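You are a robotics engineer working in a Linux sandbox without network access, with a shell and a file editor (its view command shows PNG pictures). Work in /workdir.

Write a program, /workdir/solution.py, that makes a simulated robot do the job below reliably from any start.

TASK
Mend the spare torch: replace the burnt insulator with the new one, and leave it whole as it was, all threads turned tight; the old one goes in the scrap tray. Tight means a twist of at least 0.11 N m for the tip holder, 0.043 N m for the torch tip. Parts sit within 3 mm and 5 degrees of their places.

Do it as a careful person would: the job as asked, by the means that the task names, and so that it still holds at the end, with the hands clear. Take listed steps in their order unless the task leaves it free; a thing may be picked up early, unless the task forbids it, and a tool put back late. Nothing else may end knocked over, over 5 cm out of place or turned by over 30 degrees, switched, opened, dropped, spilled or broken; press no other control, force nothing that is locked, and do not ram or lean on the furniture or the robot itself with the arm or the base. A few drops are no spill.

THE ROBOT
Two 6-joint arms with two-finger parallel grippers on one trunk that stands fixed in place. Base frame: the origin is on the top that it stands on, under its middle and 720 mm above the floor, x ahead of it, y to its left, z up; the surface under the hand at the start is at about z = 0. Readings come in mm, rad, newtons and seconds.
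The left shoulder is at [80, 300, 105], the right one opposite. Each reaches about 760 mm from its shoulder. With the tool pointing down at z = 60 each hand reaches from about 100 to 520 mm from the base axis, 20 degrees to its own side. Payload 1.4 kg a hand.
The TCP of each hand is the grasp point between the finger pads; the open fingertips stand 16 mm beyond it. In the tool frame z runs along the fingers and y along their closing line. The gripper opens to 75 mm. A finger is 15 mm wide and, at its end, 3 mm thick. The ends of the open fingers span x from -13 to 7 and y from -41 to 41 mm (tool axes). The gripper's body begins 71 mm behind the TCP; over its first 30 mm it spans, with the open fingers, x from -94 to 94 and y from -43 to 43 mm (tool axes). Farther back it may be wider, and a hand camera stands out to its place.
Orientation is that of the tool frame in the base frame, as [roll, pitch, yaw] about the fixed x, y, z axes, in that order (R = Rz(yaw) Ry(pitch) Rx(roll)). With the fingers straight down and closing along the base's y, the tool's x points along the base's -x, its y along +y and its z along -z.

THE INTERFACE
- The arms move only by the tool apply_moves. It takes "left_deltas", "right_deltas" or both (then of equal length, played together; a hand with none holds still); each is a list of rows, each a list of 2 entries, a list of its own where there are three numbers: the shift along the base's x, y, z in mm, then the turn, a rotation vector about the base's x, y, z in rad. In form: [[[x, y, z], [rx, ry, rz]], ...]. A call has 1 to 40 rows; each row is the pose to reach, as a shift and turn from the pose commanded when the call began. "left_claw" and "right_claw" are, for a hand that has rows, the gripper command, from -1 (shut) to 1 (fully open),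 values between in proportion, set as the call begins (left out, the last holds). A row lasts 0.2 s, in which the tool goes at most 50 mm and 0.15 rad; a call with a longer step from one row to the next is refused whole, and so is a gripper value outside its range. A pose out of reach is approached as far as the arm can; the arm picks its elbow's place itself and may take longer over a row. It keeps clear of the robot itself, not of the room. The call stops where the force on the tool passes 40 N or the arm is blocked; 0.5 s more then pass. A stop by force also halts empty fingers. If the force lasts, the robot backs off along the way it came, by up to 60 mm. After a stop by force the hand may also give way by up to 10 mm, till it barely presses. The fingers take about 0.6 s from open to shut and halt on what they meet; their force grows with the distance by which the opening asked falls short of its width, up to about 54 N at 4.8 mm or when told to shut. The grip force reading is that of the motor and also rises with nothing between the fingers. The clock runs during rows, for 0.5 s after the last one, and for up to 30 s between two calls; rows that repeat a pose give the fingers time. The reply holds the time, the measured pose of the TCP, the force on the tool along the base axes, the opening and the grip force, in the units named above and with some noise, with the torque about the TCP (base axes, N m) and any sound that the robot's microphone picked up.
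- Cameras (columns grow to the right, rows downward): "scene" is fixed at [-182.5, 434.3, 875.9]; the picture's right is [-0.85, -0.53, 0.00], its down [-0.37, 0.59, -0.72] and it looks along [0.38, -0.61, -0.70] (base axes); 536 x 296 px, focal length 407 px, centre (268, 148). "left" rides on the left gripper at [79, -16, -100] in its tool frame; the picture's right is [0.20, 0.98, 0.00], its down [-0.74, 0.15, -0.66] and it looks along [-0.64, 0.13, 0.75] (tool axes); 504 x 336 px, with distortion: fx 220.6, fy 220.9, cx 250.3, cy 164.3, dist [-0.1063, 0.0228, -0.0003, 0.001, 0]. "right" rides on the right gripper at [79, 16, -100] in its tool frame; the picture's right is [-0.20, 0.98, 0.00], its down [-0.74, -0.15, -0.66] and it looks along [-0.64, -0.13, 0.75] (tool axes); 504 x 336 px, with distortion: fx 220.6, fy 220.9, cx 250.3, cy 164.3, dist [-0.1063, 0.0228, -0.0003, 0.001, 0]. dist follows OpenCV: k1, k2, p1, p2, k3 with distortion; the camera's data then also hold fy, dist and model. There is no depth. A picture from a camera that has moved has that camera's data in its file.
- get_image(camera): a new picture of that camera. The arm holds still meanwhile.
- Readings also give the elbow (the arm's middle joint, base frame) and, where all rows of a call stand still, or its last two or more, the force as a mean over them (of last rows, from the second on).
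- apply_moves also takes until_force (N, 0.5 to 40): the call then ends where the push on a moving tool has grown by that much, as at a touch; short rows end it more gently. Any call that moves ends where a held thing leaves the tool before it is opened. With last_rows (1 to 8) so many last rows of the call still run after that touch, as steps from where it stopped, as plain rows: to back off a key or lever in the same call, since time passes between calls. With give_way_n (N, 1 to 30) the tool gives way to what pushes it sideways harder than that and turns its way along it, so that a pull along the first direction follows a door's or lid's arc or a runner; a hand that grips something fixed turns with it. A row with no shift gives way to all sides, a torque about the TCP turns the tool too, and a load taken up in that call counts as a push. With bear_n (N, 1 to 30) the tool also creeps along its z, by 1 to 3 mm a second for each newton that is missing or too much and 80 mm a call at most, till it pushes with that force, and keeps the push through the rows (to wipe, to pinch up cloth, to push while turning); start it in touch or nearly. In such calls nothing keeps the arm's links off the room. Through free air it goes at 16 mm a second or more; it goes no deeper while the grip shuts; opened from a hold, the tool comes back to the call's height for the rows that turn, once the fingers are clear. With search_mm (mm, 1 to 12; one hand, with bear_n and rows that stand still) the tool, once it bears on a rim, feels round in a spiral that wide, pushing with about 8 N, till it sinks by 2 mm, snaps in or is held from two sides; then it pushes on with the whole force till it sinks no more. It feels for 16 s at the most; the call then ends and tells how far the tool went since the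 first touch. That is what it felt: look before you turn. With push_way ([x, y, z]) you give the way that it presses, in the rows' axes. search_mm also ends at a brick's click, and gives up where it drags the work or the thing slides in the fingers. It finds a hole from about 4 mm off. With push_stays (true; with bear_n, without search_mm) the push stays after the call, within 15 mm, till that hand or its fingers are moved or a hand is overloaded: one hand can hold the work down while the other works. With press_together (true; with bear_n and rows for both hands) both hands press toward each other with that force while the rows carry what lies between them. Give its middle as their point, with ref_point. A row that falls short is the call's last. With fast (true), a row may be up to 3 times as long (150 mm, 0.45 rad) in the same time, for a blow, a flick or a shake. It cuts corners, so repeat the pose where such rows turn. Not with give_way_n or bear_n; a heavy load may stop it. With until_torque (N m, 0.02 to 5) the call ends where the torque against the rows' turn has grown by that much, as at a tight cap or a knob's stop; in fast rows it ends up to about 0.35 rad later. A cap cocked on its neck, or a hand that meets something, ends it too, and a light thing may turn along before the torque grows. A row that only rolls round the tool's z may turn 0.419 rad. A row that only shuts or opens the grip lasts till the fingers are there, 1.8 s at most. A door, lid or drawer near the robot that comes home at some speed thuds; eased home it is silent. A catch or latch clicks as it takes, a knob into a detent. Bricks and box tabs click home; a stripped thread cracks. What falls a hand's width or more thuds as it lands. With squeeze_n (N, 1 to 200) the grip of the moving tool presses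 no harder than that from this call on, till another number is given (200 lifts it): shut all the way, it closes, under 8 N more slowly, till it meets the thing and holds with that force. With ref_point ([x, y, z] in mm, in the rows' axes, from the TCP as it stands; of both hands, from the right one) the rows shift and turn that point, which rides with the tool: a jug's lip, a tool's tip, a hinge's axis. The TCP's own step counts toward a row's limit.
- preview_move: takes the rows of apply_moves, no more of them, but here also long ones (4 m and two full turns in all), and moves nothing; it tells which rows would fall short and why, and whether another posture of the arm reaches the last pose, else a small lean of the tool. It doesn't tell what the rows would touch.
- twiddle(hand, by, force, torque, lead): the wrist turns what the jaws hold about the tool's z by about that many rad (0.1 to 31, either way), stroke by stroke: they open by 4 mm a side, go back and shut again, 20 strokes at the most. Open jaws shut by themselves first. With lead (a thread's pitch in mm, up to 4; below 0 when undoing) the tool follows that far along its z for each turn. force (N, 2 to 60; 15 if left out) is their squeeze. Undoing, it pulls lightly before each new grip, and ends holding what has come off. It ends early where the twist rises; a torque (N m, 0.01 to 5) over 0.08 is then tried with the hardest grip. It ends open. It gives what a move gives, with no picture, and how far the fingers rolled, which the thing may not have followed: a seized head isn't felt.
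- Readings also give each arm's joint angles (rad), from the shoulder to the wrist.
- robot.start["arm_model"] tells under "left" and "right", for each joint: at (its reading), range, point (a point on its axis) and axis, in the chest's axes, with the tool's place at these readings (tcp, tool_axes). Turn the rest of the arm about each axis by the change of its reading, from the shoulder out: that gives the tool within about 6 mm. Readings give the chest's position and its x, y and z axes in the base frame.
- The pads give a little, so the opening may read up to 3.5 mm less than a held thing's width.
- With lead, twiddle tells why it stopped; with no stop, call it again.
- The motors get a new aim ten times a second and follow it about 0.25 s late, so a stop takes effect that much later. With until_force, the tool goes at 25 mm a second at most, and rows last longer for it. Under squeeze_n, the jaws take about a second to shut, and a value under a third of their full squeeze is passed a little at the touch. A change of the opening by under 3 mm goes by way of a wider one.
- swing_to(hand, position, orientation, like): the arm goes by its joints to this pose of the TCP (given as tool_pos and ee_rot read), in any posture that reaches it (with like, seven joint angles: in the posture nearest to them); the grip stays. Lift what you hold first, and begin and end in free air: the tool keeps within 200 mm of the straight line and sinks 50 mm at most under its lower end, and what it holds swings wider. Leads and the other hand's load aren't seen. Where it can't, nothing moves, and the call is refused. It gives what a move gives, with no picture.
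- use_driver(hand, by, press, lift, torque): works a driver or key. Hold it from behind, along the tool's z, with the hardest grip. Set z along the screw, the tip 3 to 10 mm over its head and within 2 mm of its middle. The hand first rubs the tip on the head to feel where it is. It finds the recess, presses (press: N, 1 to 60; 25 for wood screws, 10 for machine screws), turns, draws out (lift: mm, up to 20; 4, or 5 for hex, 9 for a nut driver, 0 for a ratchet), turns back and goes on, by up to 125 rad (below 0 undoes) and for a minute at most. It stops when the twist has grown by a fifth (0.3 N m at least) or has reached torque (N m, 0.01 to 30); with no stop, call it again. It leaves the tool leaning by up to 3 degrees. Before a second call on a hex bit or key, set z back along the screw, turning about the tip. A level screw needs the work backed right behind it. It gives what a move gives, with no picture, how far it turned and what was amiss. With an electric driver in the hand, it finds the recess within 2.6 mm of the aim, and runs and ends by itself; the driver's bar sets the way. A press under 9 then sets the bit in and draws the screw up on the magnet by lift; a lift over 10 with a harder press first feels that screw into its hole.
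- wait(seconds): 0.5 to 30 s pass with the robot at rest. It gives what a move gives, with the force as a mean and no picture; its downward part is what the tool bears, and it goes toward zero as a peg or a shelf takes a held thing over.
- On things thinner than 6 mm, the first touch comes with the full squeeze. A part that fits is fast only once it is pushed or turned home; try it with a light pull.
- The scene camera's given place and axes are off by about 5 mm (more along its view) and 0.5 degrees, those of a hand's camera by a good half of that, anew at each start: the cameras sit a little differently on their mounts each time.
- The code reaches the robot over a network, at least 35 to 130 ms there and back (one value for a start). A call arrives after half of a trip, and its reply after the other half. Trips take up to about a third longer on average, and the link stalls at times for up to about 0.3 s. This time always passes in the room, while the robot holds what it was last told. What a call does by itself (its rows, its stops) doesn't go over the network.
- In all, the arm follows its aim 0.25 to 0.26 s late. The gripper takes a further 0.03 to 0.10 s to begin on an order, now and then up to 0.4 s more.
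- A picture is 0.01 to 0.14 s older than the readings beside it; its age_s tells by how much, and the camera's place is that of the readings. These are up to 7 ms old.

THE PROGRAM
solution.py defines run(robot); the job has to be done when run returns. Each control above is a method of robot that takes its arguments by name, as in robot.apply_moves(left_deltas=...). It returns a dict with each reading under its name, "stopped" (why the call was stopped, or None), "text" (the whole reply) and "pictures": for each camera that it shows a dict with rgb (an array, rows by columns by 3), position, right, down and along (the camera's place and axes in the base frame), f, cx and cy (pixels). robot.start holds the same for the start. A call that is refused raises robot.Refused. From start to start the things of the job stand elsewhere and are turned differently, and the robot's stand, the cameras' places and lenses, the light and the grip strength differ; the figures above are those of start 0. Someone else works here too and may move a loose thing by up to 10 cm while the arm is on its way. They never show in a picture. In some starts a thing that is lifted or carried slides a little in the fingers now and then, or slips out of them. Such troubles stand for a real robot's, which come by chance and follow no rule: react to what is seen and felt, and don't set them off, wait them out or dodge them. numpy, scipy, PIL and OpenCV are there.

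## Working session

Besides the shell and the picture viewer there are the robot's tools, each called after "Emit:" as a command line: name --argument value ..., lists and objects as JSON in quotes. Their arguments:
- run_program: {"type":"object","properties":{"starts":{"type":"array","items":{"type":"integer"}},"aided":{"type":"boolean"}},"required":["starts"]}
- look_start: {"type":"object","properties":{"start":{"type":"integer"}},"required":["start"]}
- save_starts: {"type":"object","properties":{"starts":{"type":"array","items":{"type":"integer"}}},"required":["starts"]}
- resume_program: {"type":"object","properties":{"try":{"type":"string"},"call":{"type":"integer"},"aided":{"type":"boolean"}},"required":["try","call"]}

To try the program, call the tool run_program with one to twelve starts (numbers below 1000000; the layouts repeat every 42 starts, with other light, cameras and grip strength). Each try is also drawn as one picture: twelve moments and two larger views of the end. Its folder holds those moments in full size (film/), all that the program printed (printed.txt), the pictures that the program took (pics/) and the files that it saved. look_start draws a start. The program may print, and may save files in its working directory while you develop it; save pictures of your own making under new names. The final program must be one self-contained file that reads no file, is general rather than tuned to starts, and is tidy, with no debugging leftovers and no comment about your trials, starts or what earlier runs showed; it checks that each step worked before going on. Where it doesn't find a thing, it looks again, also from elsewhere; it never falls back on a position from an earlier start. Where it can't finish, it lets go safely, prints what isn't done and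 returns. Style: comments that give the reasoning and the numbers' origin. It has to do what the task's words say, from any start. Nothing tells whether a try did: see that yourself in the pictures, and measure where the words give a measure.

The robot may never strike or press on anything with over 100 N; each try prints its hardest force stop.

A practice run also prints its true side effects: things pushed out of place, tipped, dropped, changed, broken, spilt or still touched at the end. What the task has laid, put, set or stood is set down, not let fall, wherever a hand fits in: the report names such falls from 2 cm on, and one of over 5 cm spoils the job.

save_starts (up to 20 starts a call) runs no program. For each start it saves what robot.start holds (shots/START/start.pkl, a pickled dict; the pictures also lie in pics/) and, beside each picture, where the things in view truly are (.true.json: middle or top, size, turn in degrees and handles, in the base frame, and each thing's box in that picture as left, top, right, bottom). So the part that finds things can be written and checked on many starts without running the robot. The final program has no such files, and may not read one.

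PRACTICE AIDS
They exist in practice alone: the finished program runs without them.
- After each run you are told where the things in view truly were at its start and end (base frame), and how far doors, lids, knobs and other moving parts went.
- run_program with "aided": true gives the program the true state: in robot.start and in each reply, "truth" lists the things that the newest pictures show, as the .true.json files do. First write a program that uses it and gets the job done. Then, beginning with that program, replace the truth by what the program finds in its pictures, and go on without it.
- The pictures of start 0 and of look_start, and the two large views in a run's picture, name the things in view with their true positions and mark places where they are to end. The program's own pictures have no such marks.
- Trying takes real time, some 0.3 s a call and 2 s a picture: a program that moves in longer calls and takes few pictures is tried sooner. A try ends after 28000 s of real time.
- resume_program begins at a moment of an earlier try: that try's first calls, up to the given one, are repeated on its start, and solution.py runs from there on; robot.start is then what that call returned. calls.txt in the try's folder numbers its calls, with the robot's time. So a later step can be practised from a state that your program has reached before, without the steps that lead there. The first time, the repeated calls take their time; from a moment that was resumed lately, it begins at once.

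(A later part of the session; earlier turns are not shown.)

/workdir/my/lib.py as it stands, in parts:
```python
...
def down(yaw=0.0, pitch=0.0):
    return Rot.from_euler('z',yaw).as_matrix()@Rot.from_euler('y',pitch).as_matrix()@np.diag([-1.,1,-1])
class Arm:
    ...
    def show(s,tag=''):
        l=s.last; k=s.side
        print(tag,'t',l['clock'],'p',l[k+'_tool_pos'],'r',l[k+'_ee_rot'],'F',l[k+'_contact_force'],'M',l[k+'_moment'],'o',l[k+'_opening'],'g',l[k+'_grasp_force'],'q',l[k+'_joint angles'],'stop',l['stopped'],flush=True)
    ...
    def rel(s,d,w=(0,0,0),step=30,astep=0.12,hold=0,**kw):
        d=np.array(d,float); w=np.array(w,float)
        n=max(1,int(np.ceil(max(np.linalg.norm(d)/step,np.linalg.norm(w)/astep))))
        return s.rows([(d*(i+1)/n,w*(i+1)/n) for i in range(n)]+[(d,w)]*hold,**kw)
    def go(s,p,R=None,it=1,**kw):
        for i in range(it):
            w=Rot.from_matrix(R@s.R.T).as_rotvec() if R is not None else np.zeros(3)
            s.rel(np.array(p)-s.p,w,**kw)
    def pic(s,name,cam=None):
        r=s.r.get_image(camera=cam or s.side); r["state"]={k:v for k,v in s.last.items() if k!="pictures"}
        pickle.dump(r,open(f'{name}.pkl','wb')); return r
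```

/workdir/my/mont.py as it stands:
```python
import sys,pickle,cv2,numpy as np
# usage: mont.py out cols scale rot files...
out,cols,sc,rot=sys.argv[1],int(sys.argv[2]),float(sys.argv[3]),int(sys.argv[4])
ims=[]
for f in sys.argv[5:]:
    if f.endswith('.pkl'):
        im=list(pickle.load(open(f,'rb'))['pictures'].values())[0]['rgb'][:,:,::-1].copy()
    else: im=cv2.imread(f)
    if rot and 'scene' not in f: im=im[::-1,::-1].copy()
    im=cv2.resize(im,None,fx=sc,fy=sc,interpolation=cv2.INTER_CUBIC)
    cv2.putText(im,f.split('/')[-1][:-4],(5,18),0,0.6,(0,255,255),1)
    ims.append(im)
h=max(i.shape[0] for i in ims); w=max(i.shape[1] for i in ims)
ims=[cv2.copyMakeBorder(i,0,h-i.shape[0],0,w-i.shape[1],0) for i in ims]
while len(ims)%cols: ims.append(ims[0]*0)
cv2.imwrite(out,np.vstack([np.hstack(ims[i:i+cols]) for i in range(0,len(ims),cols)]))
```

View /workdir/my/m.png

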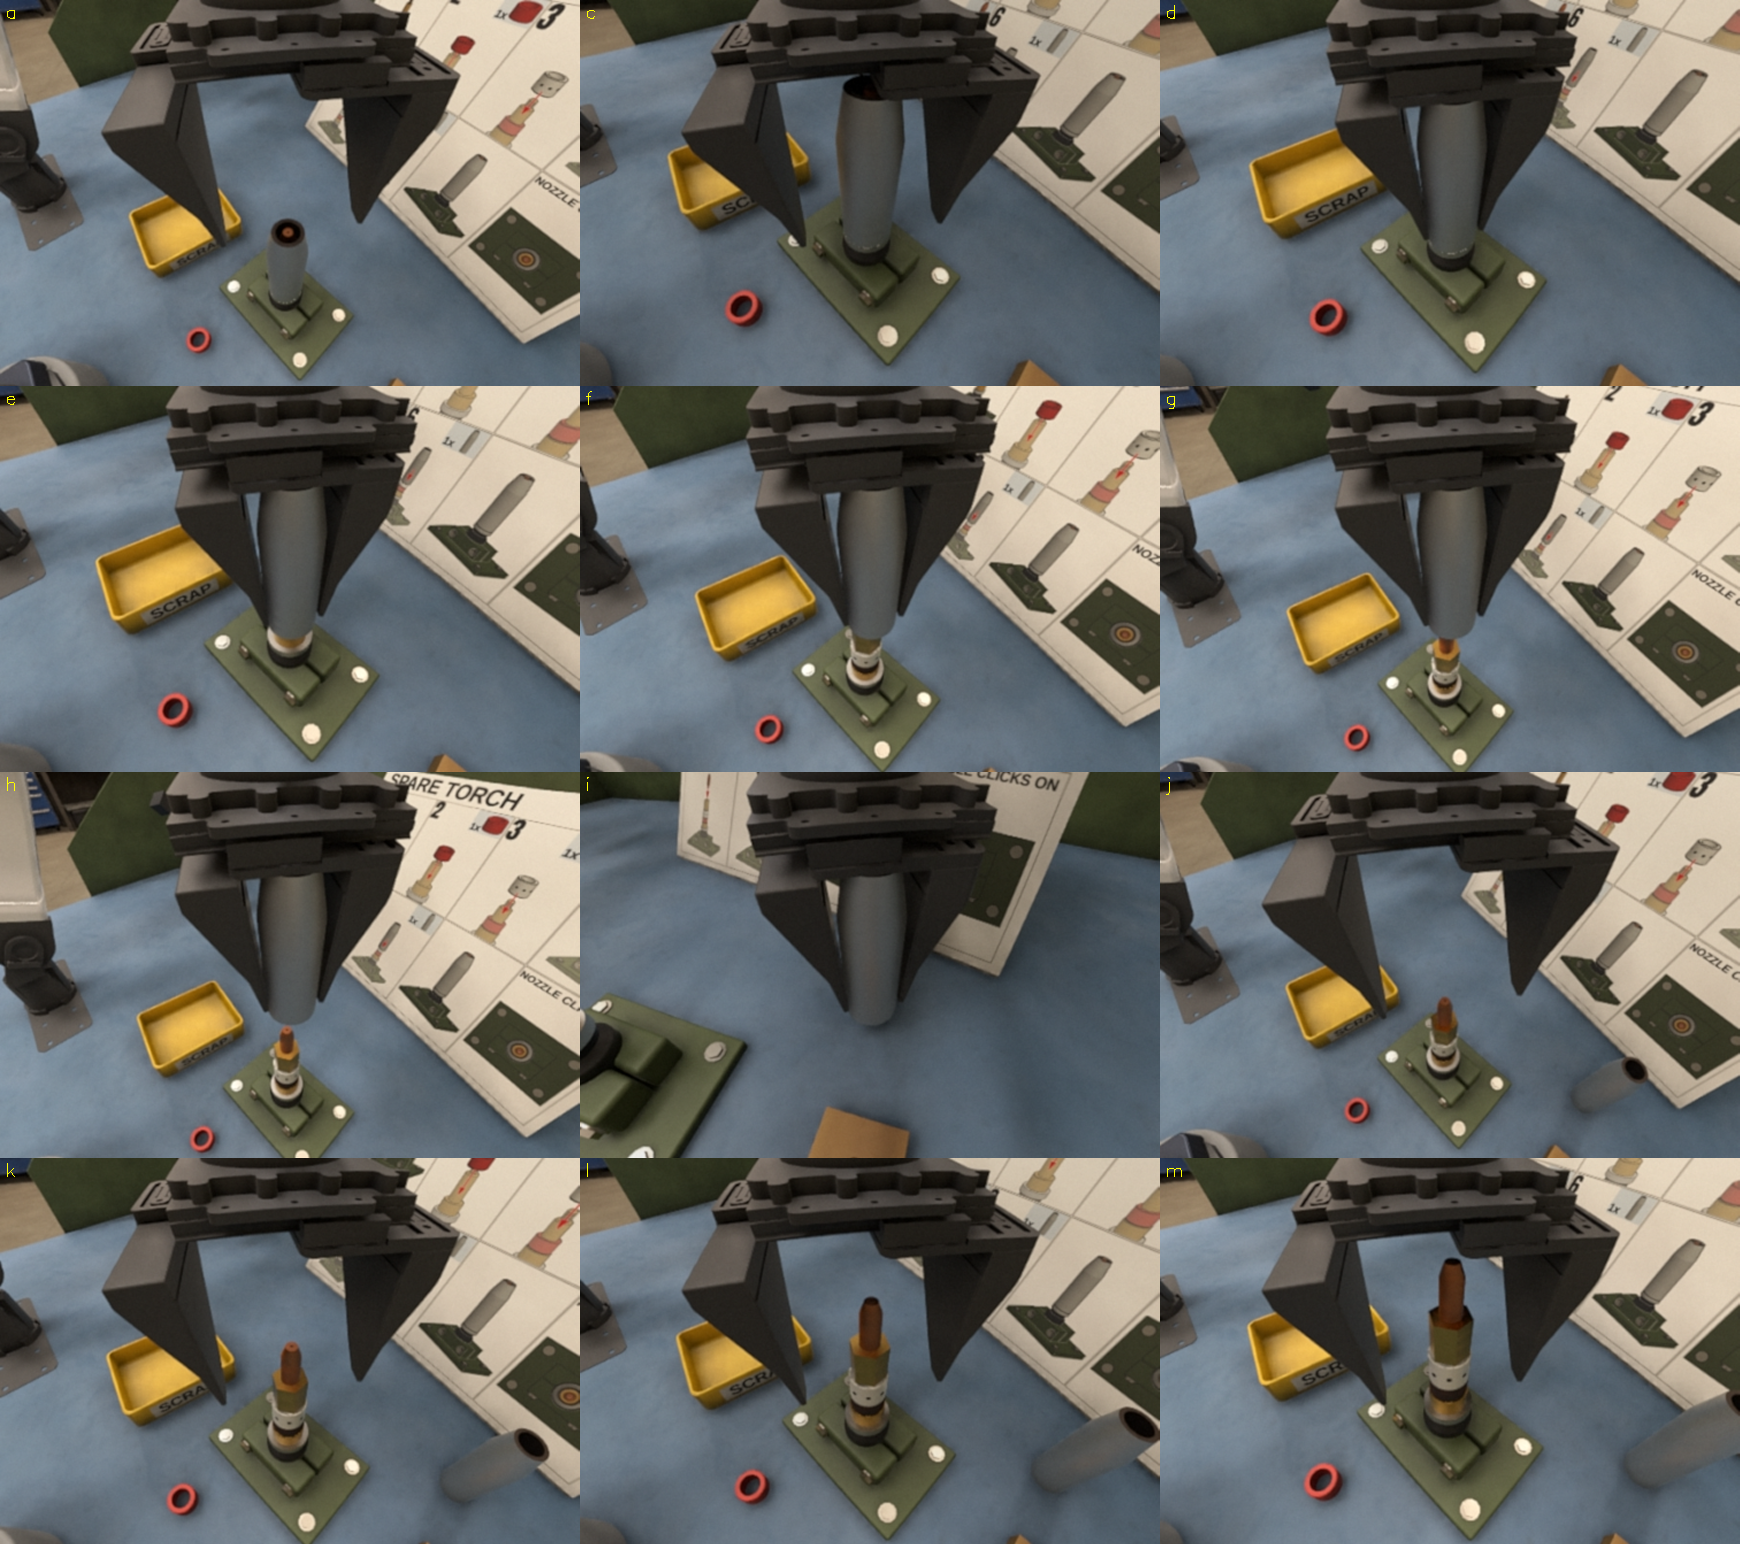

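```bash
cd /workdir; tail -3 runs/007_start1/calls.txt; cat >> my/lib.py <<'E'
    def extra(s): print('   >>',[l for l in s.last['text'].split('\n') if not l.startswith(('left_','right_','chest','clock'))])
    def tw(s,**kw):
        s.last=s.r.twiddle(hand=s.side,**kw); s.show('twiddle'); s.extra()
def truth(r,*names):
    for t in r.get('truth',[]):
        if any(n in t['name'] for n in names): print('     ',t)
E
cat my/lib.py > solution.py; cat >> solution.py <<'E'
def run(robot):
    a=Arm(robot,'right')
    a.last=robot.wait(seconds=0.5)
    az=np.radians(60)
    a.go([215,-55,111],down(az),it=3,claw=-0.2); a.show()
    a.pic('a')
    a.rel([0,0,0],claw=-1,hold=3); a.show('grip')
    a.pic('b')
    for i in range(8):
        a.tw(by=-6.28,force=30,lead=-1.0)
        truth(a.pic(f'c{i}'),'tip','diff')
        if a.last['right_opening']<19: break
E
```

```text
54 47.7 s apply_moves
55 48.7 s apply_moves
56 48.9 s get_image
```

Emit:
resume_program --try "runs/007_start1" --call 56 --aided true

```text
start 1: the program ran to its end; ended at 364 s after 23 calls; force stops 0; side effects: none; picture: runs/008_start1/film.png
truly, at the start (base frame, mm): new insulator middle [131.0, -25.0, 6.0], turned 23.0 degrees; torch nozzle middle [215.0, -55.0, 94.0], turned -90.0 degrees; scrap tray top [192.0, 93.0, 4.0], turned -9.0 degrees; leaflet middle [500.0, -84.0, 133.0], turned -105.0 degrees; scrap tray middle [192.0, 93.0, 14.0], turned -9.0 degrees
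truly, at the end (base frame, mm): new insulator middle [131.0, -25.0, 6.0], turned 23.0 degrees; gas diffuser middle [215.0, -55.0, 83.0], turned -25.0 degrees; tip holder middle [215.0, -55.0, 107.0], turned -29.0 degrees; torch tip middle [215.0, -55.0, 126.0], turned -29.0 degrees; burnt insulator middle [215.0, -55.0, 68.0], turned -88.0 degrees; scrap tray top [192.0, 93.0, 4.0], turned -9.0 degrees; scrap tray middle [192.0, 93.0, 14.0], turned -9.0 degrees; leaflet middle [500.0, -84.0, 133.0], turned -105.0 degrees
, 0.124, 0.0, 1.747, 1.232, 1.543, 0.873] stop None
   >> ['fingers rolled: -6.283', 'strokes: 4']
      {'name': 'gas diffuser', 'centre': [215.0, -55.0, 83.0], 'size': [21.0, 21.0, 18.0], 'yaw': 165.0, 'tilt': 0, 'foot_top_z': [74.0, 92.0]}
      {'name': 'tip holder', 'centre': [215.0, -55.0, 107.0], 'size': [17.0, 20.0, 22.0], 'yaw': 15.0, 'tilt': 0, 'foot_top_z': [96.0, 118.0]}
      {'name': 'torch tip', 'centre': [215.0, -55.0, 126.0], 'size': [10.0, 10.0, 31.0], 'yaw': 15.0, 'tilt': 0, 'foot_top_z': [111.0, 142.0]}
twiddle t 298.0 p [210.5, -53.4, 112.3] r [3.094, -0.023, 2.897] F [0.4, -0.1, -0.9] M [0.03, 0.0, 0.0] o 26.7 g 0.1 q [0.862, 0.098, 0.0, 1.778, 1.234, 1.529, 1.107] stop None
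   >> ['fingers rolled: -6.283', 'strokes: 4']
      {'name': 'gas diffuser', 'centre': [215.0, -55.0, 83.0], 'size': [21.0, 21.0, 18.0], 'yaw': 164.0, 'tilt': 0, 'foot_top_z': [74.0, 92.0]}
      {'name': 'tip holder', 'centre': [215.0, -55.0, 107.0], 'size': [17.0, 20.0, 22.0], 'yaw': 17.0, 'tilt': 0, 'foot_top_z': [96.0, 118.0]}
      {'name': 'torch tip', 'centre': [215.0, -55.0, 126.0], 'size': [10.0, 10.0, 31.0], 'yaw': 17.0, 'tilt': 0, 'foot_top_z': [111.0, 142.0]}
twiddle t 338.0 p [211.2, -54.8, 112.1] r [3.108, -0.038, 2.684] F [0.0, -0.2, -0.6] M [0.03, -0.04, 0.03] o 26.7 g 0.0 q [0.845, 0.07, 0.0, 1.812, 1.237, 1.525, 1.302] stop None
   >> ['fingers rolled: -6.283', 'strokes: 4']
      {'name': 'gas diffuser', 'centre': [215.0, -55.0, 83.0], 'size': [21.0, 21.0, 18.0], 'yaw': -25.0, 'tilt': 0, 'foot_top_z': [74.0, 92.0]}
      {'name': 'tip holder', 'centre': [215.0, -55.0, 107.0], 'size': [17.0, 20.0, 22.0], 'yaw': -19.0, 'tilt': 0, 'foot_top_z': [96.0, 118.0]}
      {'name': 'torch tip', 'centre': [215.0, -55.0, 126.0], 'size': [10.0, 10.0, 31.0], 'yaw': -19.0, 'tilt': 0, 'foot_top_z': [111.0, 142.0]}
twiddle t 363.4 p [215.4, -53.5, 111.8] r [-3.133, 0.071, -0.64] F [-0.3, -1.8, -0.8] M [0.02, 0.03, 0.0] o 29.7 g 0.0 q [1.117, 0.077, 0.0, 1.787, 1.255, 1.501, -1.384] stop None
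   >> ['fingers rolled: -6.283', 'strokes: 3']
      {'name': 'gas diffuser', 'centre': [215.0, -55.0, 83.0], 'size': [21.0, 21.0, 18.0], 'yaw': -25.0, 'tilt': 0, 'foot_top_z': [74.0, 92.0]}
      {'name': 'tip holder', 'centre': [215.0, -55.0, 107.0], 'size': [17.0, 20.0, 22.0], 'yaw': -29.0, 'tilt': 0, 'foot_top_z': [96.0, 118.0]}
      {'name': 'torch tip', 'centre': [215.0, -55.0, 126.0], 'size': [10.0, 10.0, 31.0], 'yaw': -29.0, 'tilt': 0, 'foot_top_z': [111.0, 142.0]}
```

```bash
cd /workdir; cut -c1-220 runs/008_start1/printed.txt | grep -v "torch tip" | head -24; python3 my/mont.py my/m.png 3 1.15 1 runs/008_start1/{a,b,c0,c2,c4,c7}.pkl
```

```text
 t 52.9 p [214.8, -57.3, 112.3] r [-3.141, -0.014, -2.093] F [-0.4, -0.4, -0.7] M [0.01, -0.01, -0.01] o 30.0 g 0.0 q [1.009, 0.241, 0.0, 1.607, 1.307, 1.571, -0.04] stop None
grip t 54.7 p [212.5, -55.7, 112.5] r [3.131, -0.012, -2.084] F [0.1, -1.3, 0.4] M [0.24, 0.26, -0.04] o 16.5 g 57.9 q [1.014, 0.241, 0.0, 1.606, 1.307, 1.562, -0.044] stop None
twiddle t 90.0 p [213.2, -53.1, 111.4] r [3.12, 0.054, -2.321] F [0.4, -0.7, 0.2] M [0.04, -0.01, -0.01] o 27.6 g 0.1 q [0.984, 0.183, 0.0, 1.672, 1.23, 1.559, 0.164] stop None
   >> ['fingers rolled: -6.283', 'strokes: 4']
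      {'name': 'gas diffuser', 'centre': [215.0, -55.0, 83.0], 'size': [21.0, 21.0, 18.0], 'yaw': -92.0, 'tilt': 0, 'foot_top_z': [74.0, 92.0]}
      {'name': 'tip holder', 'centre': [215.0, -55.0, 104.0], 'size': [17.0, 20.0, 22.0], 'yaw': -105.0, 'tilt': 0, 'foot_top_z': [93.0, 115.0]}
twiddle t 129.0 p [210.5, -56.2, 110.5] r [3.117, 0.04, -2.546] F [-0.7, -0.5, -0.7] M [0.01, -0.04, 0.01] o 27.3 g 0.0 q [0.958, 0.169, 0.0, 1.693, 1.234, 1.562, 0.363] stop None
   >> ['fingers rolled: -6.283', 'strokes: 4']
      {'name': 'gas diffuser', 'centre': [215.0, -55.0, 83.0], 'size': [21.0, 21.0, 18.0], 'yaw': 138.0, 'tilt': 0, 'foot_top_z': [74.0, 92.0]}
      {'name': 'tip holder', 'centre': [215.0, -55.0, 105.0], 'size': [17.0, 20.0, 22.0], 'yaw': 161.0, 'tilt': 0, 'foot_top_z': [94.0, 116.0]}
twiddle t 169.7 p [210.4, -55.1, 109.7] r [3.112, 0.026, -2.778] F [-1.8, -1.3, -0.5] M [0.01, -0.01, 0.08] o 30.3 g 0.0 q [0.93, 0.161, 0.0, 1.709, 1.234, 1.559, 0.567] stop None
   >> ['fingers rolled: -6.283', 'strokes: 4']
      {'name': 'gas diffuser', 'centre': [215.0, -55.0, 83.0], 'size': [21.0, 21.0, 18.0], 'yaw': 3.0, 'tilt': 0, 'foot_top_z': [74.0, 92.0]}
      {'name': 'tip holder', 'centre': [215.0, -55.0, 106.0], 'size': [17.0, 20.0, 22.0], 'yaw': 149.0, 'tilt': 0, 'foot_top_z': [95.0, 117.0]}
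twiddle t 217.1 p [210.0, -56.0, 110.5] r [3.102, 0.017, -2.881] F [-0.8, -0.8, -1.5] M [0.03, -0.03, 0.02] o 51.3 g 0.1 q [0.915, 0.147, 0.0, 1.723, 1.234, 1.55, 0.654] stop None
   >> ['fingers rolled: -6.283', 'strokes: 4']
      {'name': 'gas diffuser', 'centre': [215.0, -55.0, 83.0], 'size': [21.0, 21.0, 18.0], 'yaw': -31.0, 'tilt': 0, 'foot_top_z': [74.0, 92.0]}
      {'name': 'tip holder', 'centre': [215.0, -55.0, 107.0], 'size': [17.0, 20.0, 22.0], 'yaw': 147.0, 'tilt': 0, 'foot_top_z': [96.0, 118.0]}
twiddle t 258.3 p [211.1, -54.3, 111.9] r [3.093, 0.003, -3.128] F [-0.8, -0.7, 0.0] M [0.03, -0.01, 0.01] o 27.3 g 0.0 q [0.887, 0.124, 0.0, 1.747, 1.232, 1.543, 0.873] stop None
   >> ['fingers rolled: -6.283', 'strokes: 4']
      {'name': 'gas diffuser', 'centre': [215.0, -55.0, 83.0], 'size': [21.0, 21.0, 18.0], 'yaw': 165.0, 'tilt': 0, 'foot_top_z': [74.0, 92.0]}
      {'name': 'tip holder', 'centre': [215.0, -55.0, 107.0], 'size': [17.0, 20.0, 22.0], 'yaw': 15.0, 'tilt': 0, 'foot_top_z': [96.0, 118.0]}
twiddle t 298.0 p [210.5, -53.4, 112.3] r [3.094, -0.023, 2.897] F [0.4, -0.1, -0.9] M [0.03, 0.0, 0.0] o 26.7 g 0.1 q [0.862, 0.098, 0.0, 1.778, 1.234, 1.529, 1.107] stop None
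   >> ['fingers rolled: -6.283', 'strokes: 4']
```

View /workdir/my/m.png

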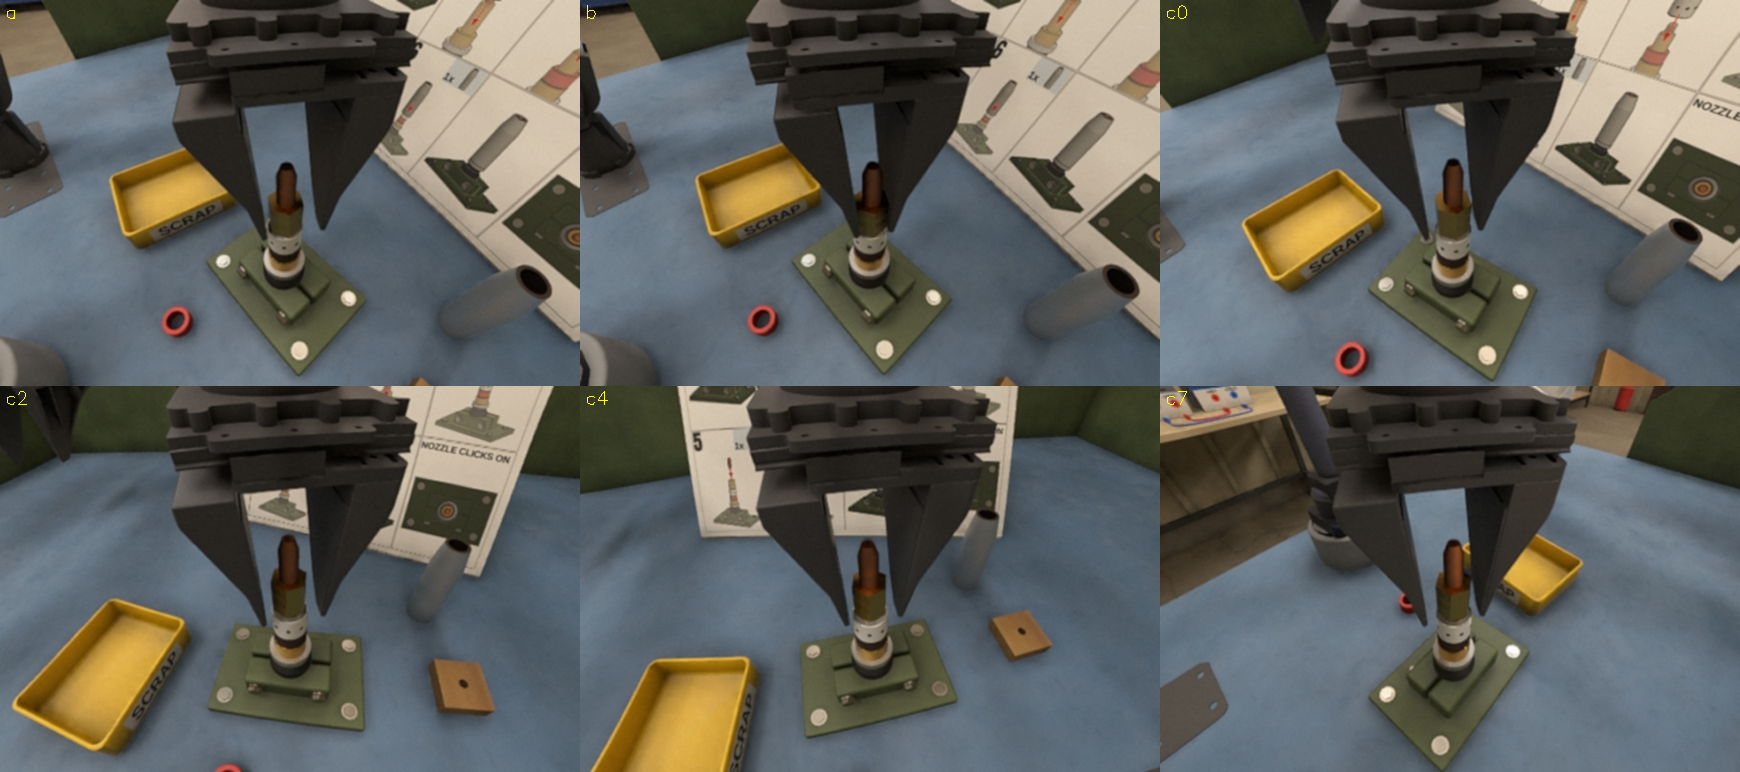

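```bash
cd /workdir; tail -3 runs/008_start1/calls.txt; cat my/lib.py > solution.py; cat >> solution.py <<'E'
def run(robot):
    a=Arm(robot,'right')
    a.last=robot.wait(seconds=0.5)
    az=np.radians(60)
    a.rel([0,0,0],claw=0.2,hold=2)
    a.go([215,-55,115],down(az),it=3); a.show()
    a.rel([0,0,0],claw=-1,hold=4); a.show('grip')
    truth(a.pic('a'),'holder')
    for i in range(5):
        a.rel([0,0,3]); a.show('up'); a.extra()
    truth(a.pic('b'),'holder')
    a.go([215,-55,150],down(az),it=2); a.show()
    truth(a.pic('c'),'holder')
    a.go([190,-200,150],down(0.6),it=1); a.show()
    a.go([190,-200,30],down(0.6),it=2); a.show()
    for i in range(7):
        a.rel([0,0,-3]); a.show('dn')
        if a.last['right_contact_force'][2]>2.5: break
    truth(a.pic('d'),'holder')
    a.rel([0,0,0],claw=0,hold=3); a.show('rel')
    a.rel([0,0,120]); truth(a.pic('e'),'holder')
    a.go([215,-55,140],down(az),it=2); a.show()
    a.pic('f')
    a.go([215,-55,94],down(az),it=3); a.show()
    a.pic('g')
    a.rel([0,0,0],claw=-1,hold=4); a.show('grip')
    for i in range(5):
        a.rel([0,0,3]); a.show('up'); a.extra()
    truth(a.pic('h'),'diff')
    a.go([215,-55,140],down(az),it=2); a.show()
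    truth(a.pic('i'),'diff')
    a.go([150,-150,140],down(0.9),it=1); a.show()
    a.go([150,-150,30],down(0.9),it=2); a.show()
    for i in range(7):
        a.rel([0,0,-3]); a.show('dn')
        if a.last['right_contact_force'][2]>2.5: break
    truth(a.pic('j'),'diff')
    a.rel([0,0,0],claw=0,hold=3); a.show('rel')
    a.rel([0,0,120]); truth(a.pic('k'),'diff')
    a.go([215,-55,140],down(az),it=2); a.show()
    a.go([215,-55,80],down(az),it=3); a.show()
    a.pic('l')
    a.rel([0,0,0],claw=-1,hold=4); a.show('grip')
    for i in range(5):
        a.rel([0,0,3]); a.show('up'); a.extra()
    truth(a.pic('m'),'burnt')
    a.go([215,-55,140],down(az),it=2); a.show()
    truth(a.pic('n'),'burnt')
    a.go([192,80,100],down(1.2,-0.3),it=1); a.show()
    a.go([192,85,28],down(1.2,-0.0),it=2); a.show()
    truth(a.pic('o'),'burnt')
    a.rel([0,0,0],claw=0,hold=3); a.show('rel')
    a.rel([0,0,70]); truth(a.pic('p'),'burnt')
    a.go([215,-5,130],down(az),it=1,claw=1); a.show()
    a.go([215,-55,130],down(az),it=1); a.show()
    a.pic('q')
    a.go([215,-55,90],down(az),it=2); a.show()
    a.pic('r')
    a.go([215,-55,60],down(az),it=2); a.show()
    a.pic('s')
E
```

```text
77 338.1 s get_image
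78 363.4 s twiddle
79 363.7 s get_image
```

Emit:
resume_program --try "runs/008_start1" --call 79 --aided true

```text
start 1: the program ran to its end; ended at 462 s after 81 calls; force stops 4, the hardest at 48 N; side effects: none; picture: runs/009_start1/film.png
truly, at the start (base frame, mm): new insulator middle [131.0, -25.0, 6.0], turned 23.0 degrees; torch nozzle middle [215.0, -55.0, 94.0], turned -90.0 degrees; scrap tray top [192.0, 93.0, 4.0], turned -9.0 degrees; leaflet middle [500.0, -84.0, 133.0], turned -105.0 degrees; scrap tray middle [192.0, 93.0, 14.0], turned -9.0 degrees
truly, at the end (base frame, mm): new insulator middle [131.0, -25.0, 6.0], turned 23.0 degrees; gas diffuser middle [153.0, -150.0, 21.0], turned -169.0 degrees; tip holder middle [169.0, -210.0, 9.0], turned 76.0 degrees; torch tip middle [150.0, -205.0, 9.0], turned 76.0 degrees; torch nozzle middle [296.0, -180.0, 44.0], turned -118.0 degrees; scrap tray top [192.0, 93.0, 4.0], turned -9.0 degrees; scrap tray middle [192.0, 93.0, 14.0], turned -9.0 degrees; leaflet middle [500.0, -84.0, 133.0], turned -105.0 degrees
94]"]
up t 442.6 p [214.8, -52.6, 76.9] r [3.131, 0.007, -2.091] F [-2.4, -1.7, -5.0] M [0.07, -0.26, 0.01] o 21.6 g 57.5 q [1.012, 0.251, 0.0, 1.731, 1.152, 1.56, -0.038] stop None
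   >> ["right joints allow a turn about the tool's z of: [2.094, -2.094]"]
up t 443.5 p [214.8, -52.7, 77.0] r [3.131, 0.007, -2.091] F [-3.0, -3.0, -8.4] M [0.16, -0.48, -0.01] o 21.6 g 57.8 q [1.012, 0.251, 0.0, 1.731, 1.154, 1.56, -0.038] stop None
   >> ["right joints allow a turn about the tool's z of: [2.094, -2.094]"]
 t 446.5 p [216.7, -51.7, 79.6] r [3.133, -0.101, -2.101] F [-1.1, -2.2, -32.6] M [-0.27, -0.09, 0.02] o 21.6 g 58.1 q [1.009, 0.358, 0.0, 1.606, 1.279, 1.566, -0.03] stop None
 t 448.1 p [212.8, -48.4, 78.2] r [-3.077, -0.103, -2.074] F [-3.7, 0.6, -4.9] M [-0.34, -0.67, 0.17] o 21.9 g 57.6 q [1.061, 0.361, 0.0, 1.607, 1.276, 1.635, -0.007] stop stopped in row 5 (right hand): the force on the tool passed its limit at 47 N (the readings are from after the stop); the commanded pose is now the measured one
 t 451.6 p [212.2, -43.9, 76.6] r [-2.946, -0.389, -2.023] F [0.4, 1.9, 6.2] M [-0.26, 0.17, -0.1] o 21.6 g 58.6 q [1.138, 0.642, 0.0, 1.316, 1.574, 1.759, 0.017] stop stopped in row 5 (right hand): the force on the tool passed its limit at 44 N (the readings are from after the stop); the commanded pose is now the measured one
      {'name': 'burnt insulator', 'centre': [154.0, -150.0, 6.0], 'size': [21.0, 21.0, 12.0], 'yaw': -97.0, 'tilt': 0, 'foot_top_z': [0.0, 12.0]}
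rel t 453.5 p [213.5, -42.2, 75.2] r [-2.944, -0.377, -2.023] F [1.1, 0.9, -0.1] M [0.0, -0.01, 0.04] o 37.5 g 0.0 q [1.136, 0.641, 0.0, 1.318, 1.562, 1.761, 0.017] stop None
      {'name': 'burnt insulator', 'centre': [154.0, -150.0, 6.0], 'size': [21.0, 21.0, 12.0], 'yaw': -97.0, 'tilt': 0, 'foot_top_z': [0.0, 12.0]}
 t 455.8 p [213.4, -42.2, 75.2] r [-2.944, -0.377, -2.023] F [1.3, 1.7, 1.1] M [-0.08, 0.0, 0.0] o 75.0 g 0.1 q [1.138, 0.641, 0.0, 1.318, 1.562, 1.761, 0.017] stop None
 t 457.3 p [212.8, -54.8, 129.7] r [-3.122, -0.028, -2.101] F [0.9, 1.6, 1.6] M [0.04, -0.01, -0.04] o 75.0 g 0.0 q [1.028, 0.258, 0.0, 1.52, 1.391, 1.592, -0.012] stop None
 t 459.4 p [215.3, -51.3, 87.0] r [3.128, 0.012, -2.093] F [0.3, 2.6, -0.2] M [-0.02, 0.01, -0.02] o 75.0 g 0.1 q [1.009, 0.246, 0.0, 1.696, 1.187, 1.557, -0.04] stop None
 t 461.3 p [218.8, -51.5, 64.2] r [3.14, 0.038, -2.091] F [0.1, 1.3, 1.1] M [-0.04, 0.01, 0.0] o 75.0 g 0.0 q [1.007, 0.244, 0.0, 1.787, 1.072, 1.567, -0.044] stop None
```

```bash
cd /workdir; cut -c1-150 runs/009_start1/printed.txt | grep -v "joints allow"; python3 my/mont.py my/m.png 3 1.15 1 runs/009_start1/{b,c,d,f,g,i,j,l,n,o,q,r}.pkl
```

```text
 t 390.6 p [214.9, -55.0, 115.8] r [-3.138, -0.005, -2.126] F [-0.4, -0.5, 0.0] M [0.0, 0.03, 0.0] o 44.7 g 0.2 q [1.009, 0.241, 0.0, 1.592, 1.314, 1.
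grip t 392.6 p [214.8, -54.9, 115.8] r [-3.14, -0.007, -2.124] F [-2.3, -0.6, -0.6] M [-0.03, -0.03, -0.02] o 18.6 g 57.8 q [1.009, 0.241, 0.0, 1.592,
      {'name': 'tip holder', 'centre': [215.0, -55.0, 107.0], 'size': [17.0, 20.0, 22.0], 'yaw': 59.0, 'tilt': 1, 'foot_top_z': [96.0, 118.0]}
up t 393.7 p [214.6, -55.3, 116.0] r [-3.14, -0.009, -2.124] F [-1.4, -1.0, -1.4] M [-0.02, -0.03, -0.01] o 18.6 g 57.8 q [1.009, 0.241, 0.0, 1.592, 1
up t 394.5 p [214.6, -54.9, 119.0] r [-3.14, -0.007, -2.124] F [-1.0, -2.3, -2.1] M [0.03, 0.01, -0.02] o 18.6 g 58.0 q [1.011, 0.243, 0.0, 1.58, 1.32
up t 395.4 p [215.3, -54.0, 121.8] r [-3.14, -0.003, -2.124] F [-2.3, -2.5, -1.9] M [0.01, -0.01, -0.05] o 18.6 g 58.2 q [1.011, 0.243, 0.0, 1.567, 1.
up t 396.2 p [214.8, -54.9, 123.6] r [-3.14, -0.007, -2.124] F [-0.9, -2.3, -1.9] M [0.01, 0.02, -0.07] o 18.6 g 57.8 q [1.009, 0.243, 0.0, 1.56, 1.34
up t 397.1 p [215.5, -53.7, 127.6] r [-3.14, -0.002, -2.124] F [-2.2, -2.9, -1.4] M [0.01, -0.01, -0.02] o 18.6 g 58.3 q [1.009, 0.243, 0.0, 1.543, 1.
      {'name': 'tip holder', 'centre': [216.0, -54.0, 119.0], 'size': [17.0, 20.0, 22.0], 'yaw': 59.0, 'tilt': 1, 'foot_top_z': [107.0, 130.0]}
 t 399.1 p [214.4, -58.9, 150.0] r [3.141, -0.017, -2.088] F [-0.9, -2.6, -1.9] M [0.04, 0.02, -0.04] o 18.6 g 58.2 q [1.009, 0.243, 0.0, 1.456, 1.459
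      {'name': 'tip holder', 'centre': [215.0, -59.0, 142.0], 'size': [17.0, 20.0, 22.0], 'yaw': 62.0, 'tilt': 1, 'foot_top_z': [130.0, 153.0]}
 t 400.9 p [196.6, -194.5, 155.7] r [-3.136, 0.008, -2.513] F [1.1, 0.8, 1.2] M [0.06, -0.01, 0.0] o 18.6 g 57.9 q [0.656, -0.211, 0.0, 1.89, 1.454, 1
 t 403.5 p [187.7, -202.8, 32.0] r [-3.138, 0.002, -2.545] F [-1.4, -1.1, 9.1] M [-0.03, -0.06, 0.03] o 18.6 g 58.2 q [0.642, -0.194, 0.0, 2.377, 0.95
dn t 404.4 p [187.7, -202.7, 31.9] r [-3.138, 0.0, -2.543] F [-2.9, -1.2, 13.0] M [0.12, -0.15, 0.01] o 18.6 g 58.0 q [0.642, -0.192, 0.0, 2.377, 0.95
      {'name': 'tip holder', 'centre': [190.0, -205.0, 25.0], 'size': [17.0, 20.0, 22.0], 'yaw': 36.0, 'tilt': 1, 'foot_top_z': [14.0, 36.0]}
rel t 407.5 p [187.3, -203.1, 32.5] r [-3.137, -0.002, -2.541] F [0.5, -0.5, 0.3] M [0.0, -0.05, -0.02] o 37.5 g 0.0 q [0.642, -0.192, 0.0, 2.375, 0.9
      {'name': 'tip holder', 'centre': [169.0, -210.0, 9.0], 'size': [17.0, 20.0, 22.0], 'yaw': 76.0, 'tilt': 90, 'foot_top_z': [-4.0, 21.0]}
 t 411.6 p [209.7, -60.5, 142.2] r [3.14, -0.028, -2.089] F [-0.5, -2.4, -1.9] M [-0.03, -0.02, -0.02] o 37.5 g 0.1 q [1.018, 0.236, 0.0, 1.499, 1.435
 t 414.7 p [216.7, -51.1, 90.4] r [3.141, 0.016, -2.081] F [-0.1, 0.9, 1.1] M [0.02, -0.02, 0.05] o 37.5 g 0.1 q [1.014, 0.244, 0.0, 1.686, 1.196, 1.5
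grip t 416.9 p [216.2, -50.9, 90.4] r [3.138, 0.016, -2.084] F [0.0, 0.7, 3.5] M [-0.01, -0.05, 0.03] o 19.8 g 58.2 q [1.014, 0.244, 0.0, 1.686, 1.197
up t 417.8 p [216.4, -51.5, 90.6] r [3.138, 0.014, -2.086] F [-0.4, -0.2, 1.0] M [0.01, -0.05, 0.05] o 19.8 g 57.5 q [1.014, 0.244, 0.0, 1.686, 1.199,
up t 418.6 p [216.2, -51.8, 90.7] r [3.138, 0.012, -2.086] F [-0.4, -0.1, -0.4] M [0.04, -0.04, 0.05] o 19.8 g 57.4 q [1.014, 0.244, 0.0, 1.684, 1.201
up t 419.5 p [216.2, -52.0, 90.9] r [3.138, 0.01, -2.086] F [-0.7, -0.4, -1.6] M [-0.01, -0.01, 0.04] o 19.8 g 58.1 q [1.014, 0.244, 0.0, 1.684, 1.203
up t 420.4 p [216.1, -51.8, 93.2] r [3.138, 0.01, -2.088] F [-0.6, -0.5, -1.3] M [-0.03, 0.0, 0.02] o 19.8 g 57.7 q [1.014, 0.244, 0.0, 1.674, 1.213, 
up t 421.3 p [216.0, -51.9, 96.4] r [3.138, 0.009, -2.088] F [0.0, -1.4, -1.9] M [0.04, 0.01, 0.02] o 19.8 g 57.4 q [1.014, 0.244, 0.0, 1.662, 1.227, 
      {'name': 'gas diffuser', 'centre': [215.0, -55.0, 89.0], 'size': [21.0, 21.0, 18.0], 'yaw': -159.0, 'tilt': 1, 'foot_top_z': [80.0, 98.0]}
 t 423.5 p [212.8, -59.1, 140.0] r [3.137, -0.026, -2.094] F [0.2, -1.0, -0.8] M [0.05, 0.0, 0.01] o 19.8 g 57.7 q [1.009, 0.244, 0.0, 1.496, 1.428, 1
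      {'name': 'gas diffuser', 'centre': [211.0, -62.0, 133.0], 'size': [21.0, 21.0, 18.0], 'yaw': -160.0, 'tilt': 3, 'foot_top_z': [123.0, 142.0]}
 t 425.1 p [155.4, -142.6, 145.6] r [-3.14, 0.021, -2.231] F [-0.2, 0.4, 0.6] M [0.05, -0.02, 0.01] o 19.8 g 58.1 q [1.007, -0.185, 0.0, 1.908, 1.398,
 t 427.4 p [153.0, -145.3, 28.3] r [-3.14, 0.022, -2.259] F [-0.3, 0.2, 0.4] M [-0.01, 0.05, 0.04] o 19.8 g 57.9 q [1.005, -0.129, 0.0, 2.337, 0.913, 
dn t 428.3 p [153.1, -144.5, 27.8] r [-3.14, 0.026, -2.257] F [-0.2, -0.1, 4.4] M [-0.04, 0.06, 0.0] o 19.8 g 58.2 q [1.007, -0.127, 0.0, 2.337, 0.908
      {'name': 'gas diffuser', 'centre': [153.0, -150.0, 21.0], 'size': [21.0, 21.0, 18.0], 'yaw': -169.0, 'tilt': 1, 'foot_top_z': [12.0, 31.0]}
rel t 430.1 p [154.1, -142.0, 25.5] r [-3.14, 0.035, -2.255] F [-0.5, 0.6, 0.5] M [0.01, -0.01, 0.03] o 37.8 g 0.1 q [1.009, -0.124, 0.0, 2.342, 0.888
      {'name': 'gas diffuser', 'centre': [153.0, -150.0, 21.0], 'size': [21.0, 21.0, 18.0], 'yaw': -169.0, 'tilt': 0, 'foot_top_z': [12.0, 30.0]}
 t 434.1 p [212.3, -61.5, 144.3] r [-3.138, -0.023, -2.089] F [-1.6, -0.5, -1.1] M [0.0, -0.03, -0.01] o 37.8 g 0.1 q [1.011, 0.234, 0.0, 1.492, 1.44,
 t 437.1 p [216.7, -52.5, 76.6] r [-3.142, 0.012, -2.087] F [0.5, 0.6, 0.7] M [-0.04, -0.04, 0.01] o 37.8 g 0.1 q [1.012, 0.25, 0.0, 1.733, 1.145, 1.5
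grip t 439.1 p [215.1, -51.8, 76.4] r [3.133, 0.012, -2.091] F [-0.5, 1.9, 2.4] M [-0.07, -0.13, 0.05] o 21.6 g 57.6 q [1.012, 0.251, 0.0, 1.733, 1.14
up t 440.0 p [214.9, -52.2, 76.6] r [3.131, 0.01, -2.091] F [-0.5, 0.2, 0.7] M [0.04, -0.15, 0.03] o 21.6 g 57.5 q [1.012, 0.251, 0.0, 1.733, 1.148, 1
up t 440.8 p [214.7, -52.4, 76.6] r [3.131, 0.009, -2.091] F [-2.3, -0.4, -2.6] M [0.02, -0.2, 0.0] o 21.6 g 58.5 q [1.012, 0.251, 0.0, 1.733, 1.15, 1
up t 441.7 p [214.7, -52.6, 76.8] r [3.131, 0.007, -2.091] F [-1.9, -1.2, -4.7] M [0.03, -0.23, 0.02] o 21.6 g 57.8 q [1.012, 0.251, 0.0, 1.733, 1.152
up t 442.6 p [214.8, -52.6, 76.9] r [3.131, 0.007, -2.091] F [-2.4, -1.7, -5.0] M [0.07, -0.26, 0.01] o 21.6 g 57.5 q [1.012, 0.251, 0.0, 1.731, 1.152
up t 443.5 p [214.8, -52.7, 77.0] r [3.131, 0.007, -2.091] F [-3.0, -3.0, -8.4] M [0.16, -0.48, -0.01] o 21.6 g 57.8 q [1.012, 0.251, 0.0, 1.731, 1.15
 t 446.5 p [216.7, -51.7, 79.6] r [3.133, -0.101, -2.101] F [-1.1, -2.2, -32.6] M [-0.27, -0.09, 0.02] o 21.6 g 58.1 q [1.009, 0.358, 0.0, 1.606, 1.27
 t 448.1 p [212.8, -48.4, 78.2] r [-3.077, -0.103, -2.074] F [-3.7, 0.6, -4.9] M [-0.34, -0.67, 0.17] o 21.9 g 57.6 q [1.061, 0.361, 0.0, 1.607, 1.276
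 t 451.6 p [212.2, -43.9, 76.6] r [-2.946, -0.389, -2.023] F [0.4, 1.9, 6.2] M [-0.26, 0.17, -0.1] o 21.6 g 58.6 q [1.138, 0.642, 0.0, 1.316, 1.574, 1
      {'name': 'burnt insulator', 'centre': [154.0, -150.0, 6.0], 'size': [21.0, 21.0, 12.0], 'yaw': -97.0, 'tilt': 0, 'foot_top_z': [0.0, 12.0]}
rel t 453.5 p [213.5, -42.2, 75.2] r [-2.944, -0.377, -2.023] F [1.1, 0.9, -0.1] M [0.0, -0.01, 0.04] o 37.5 g 0.0 q [1.136, 0.641, 0.0, 1.318, 1.562,
      {'name': 'burnt insulator', 'centre': [154.0, -150.0, 6.0], 'size': [21.0, 21.0, 12.0], 'yaw': -97.0, 'tilt': 0, 'foot_top_z': [0.0, 12.0]}
 t 455.8 p [213.4, -42.2, 75.2] r [-2.944, -0.377, -2.023] F [1.3, 1.7, 1.1] M [-0.08, 0.0, 0.0] o 75.0 g 0.1 q [1.138, 0.641, 0.0, 1.318, 1.562, 1.76
 t 457.3 p [212.8, -54.8, 129.7] r [-3.122, -0.028, -2.101] F [0.9, 1.6, 1.6] M [0.04, -0.01, -0.04] o 75.0 g 0.0 q [1.028, 0.258, 0.0, 1.52, 1.391, 1
 t 459.4 p [215.3, -51.3, 87.0] r [3.128, 0.012, -2.093] F [0.3, 2.6, -0.2] M [-0.02, 0.01, -0.02] o 75.0 g 0.1 q [1.009, 0.246, 0.0, 1.696, 1.187, 1.
 t 461.3 p [218.8, -51.5, 64.2] r [3.14, 0.038, -2.091] F [0.1, 1.3, 1.1] M [-0.04, 0.01, 0.0] o 75.0 g 0.0 q [1.007, 0.244, 0.0, 1.787, 1.072, 1.567,
```

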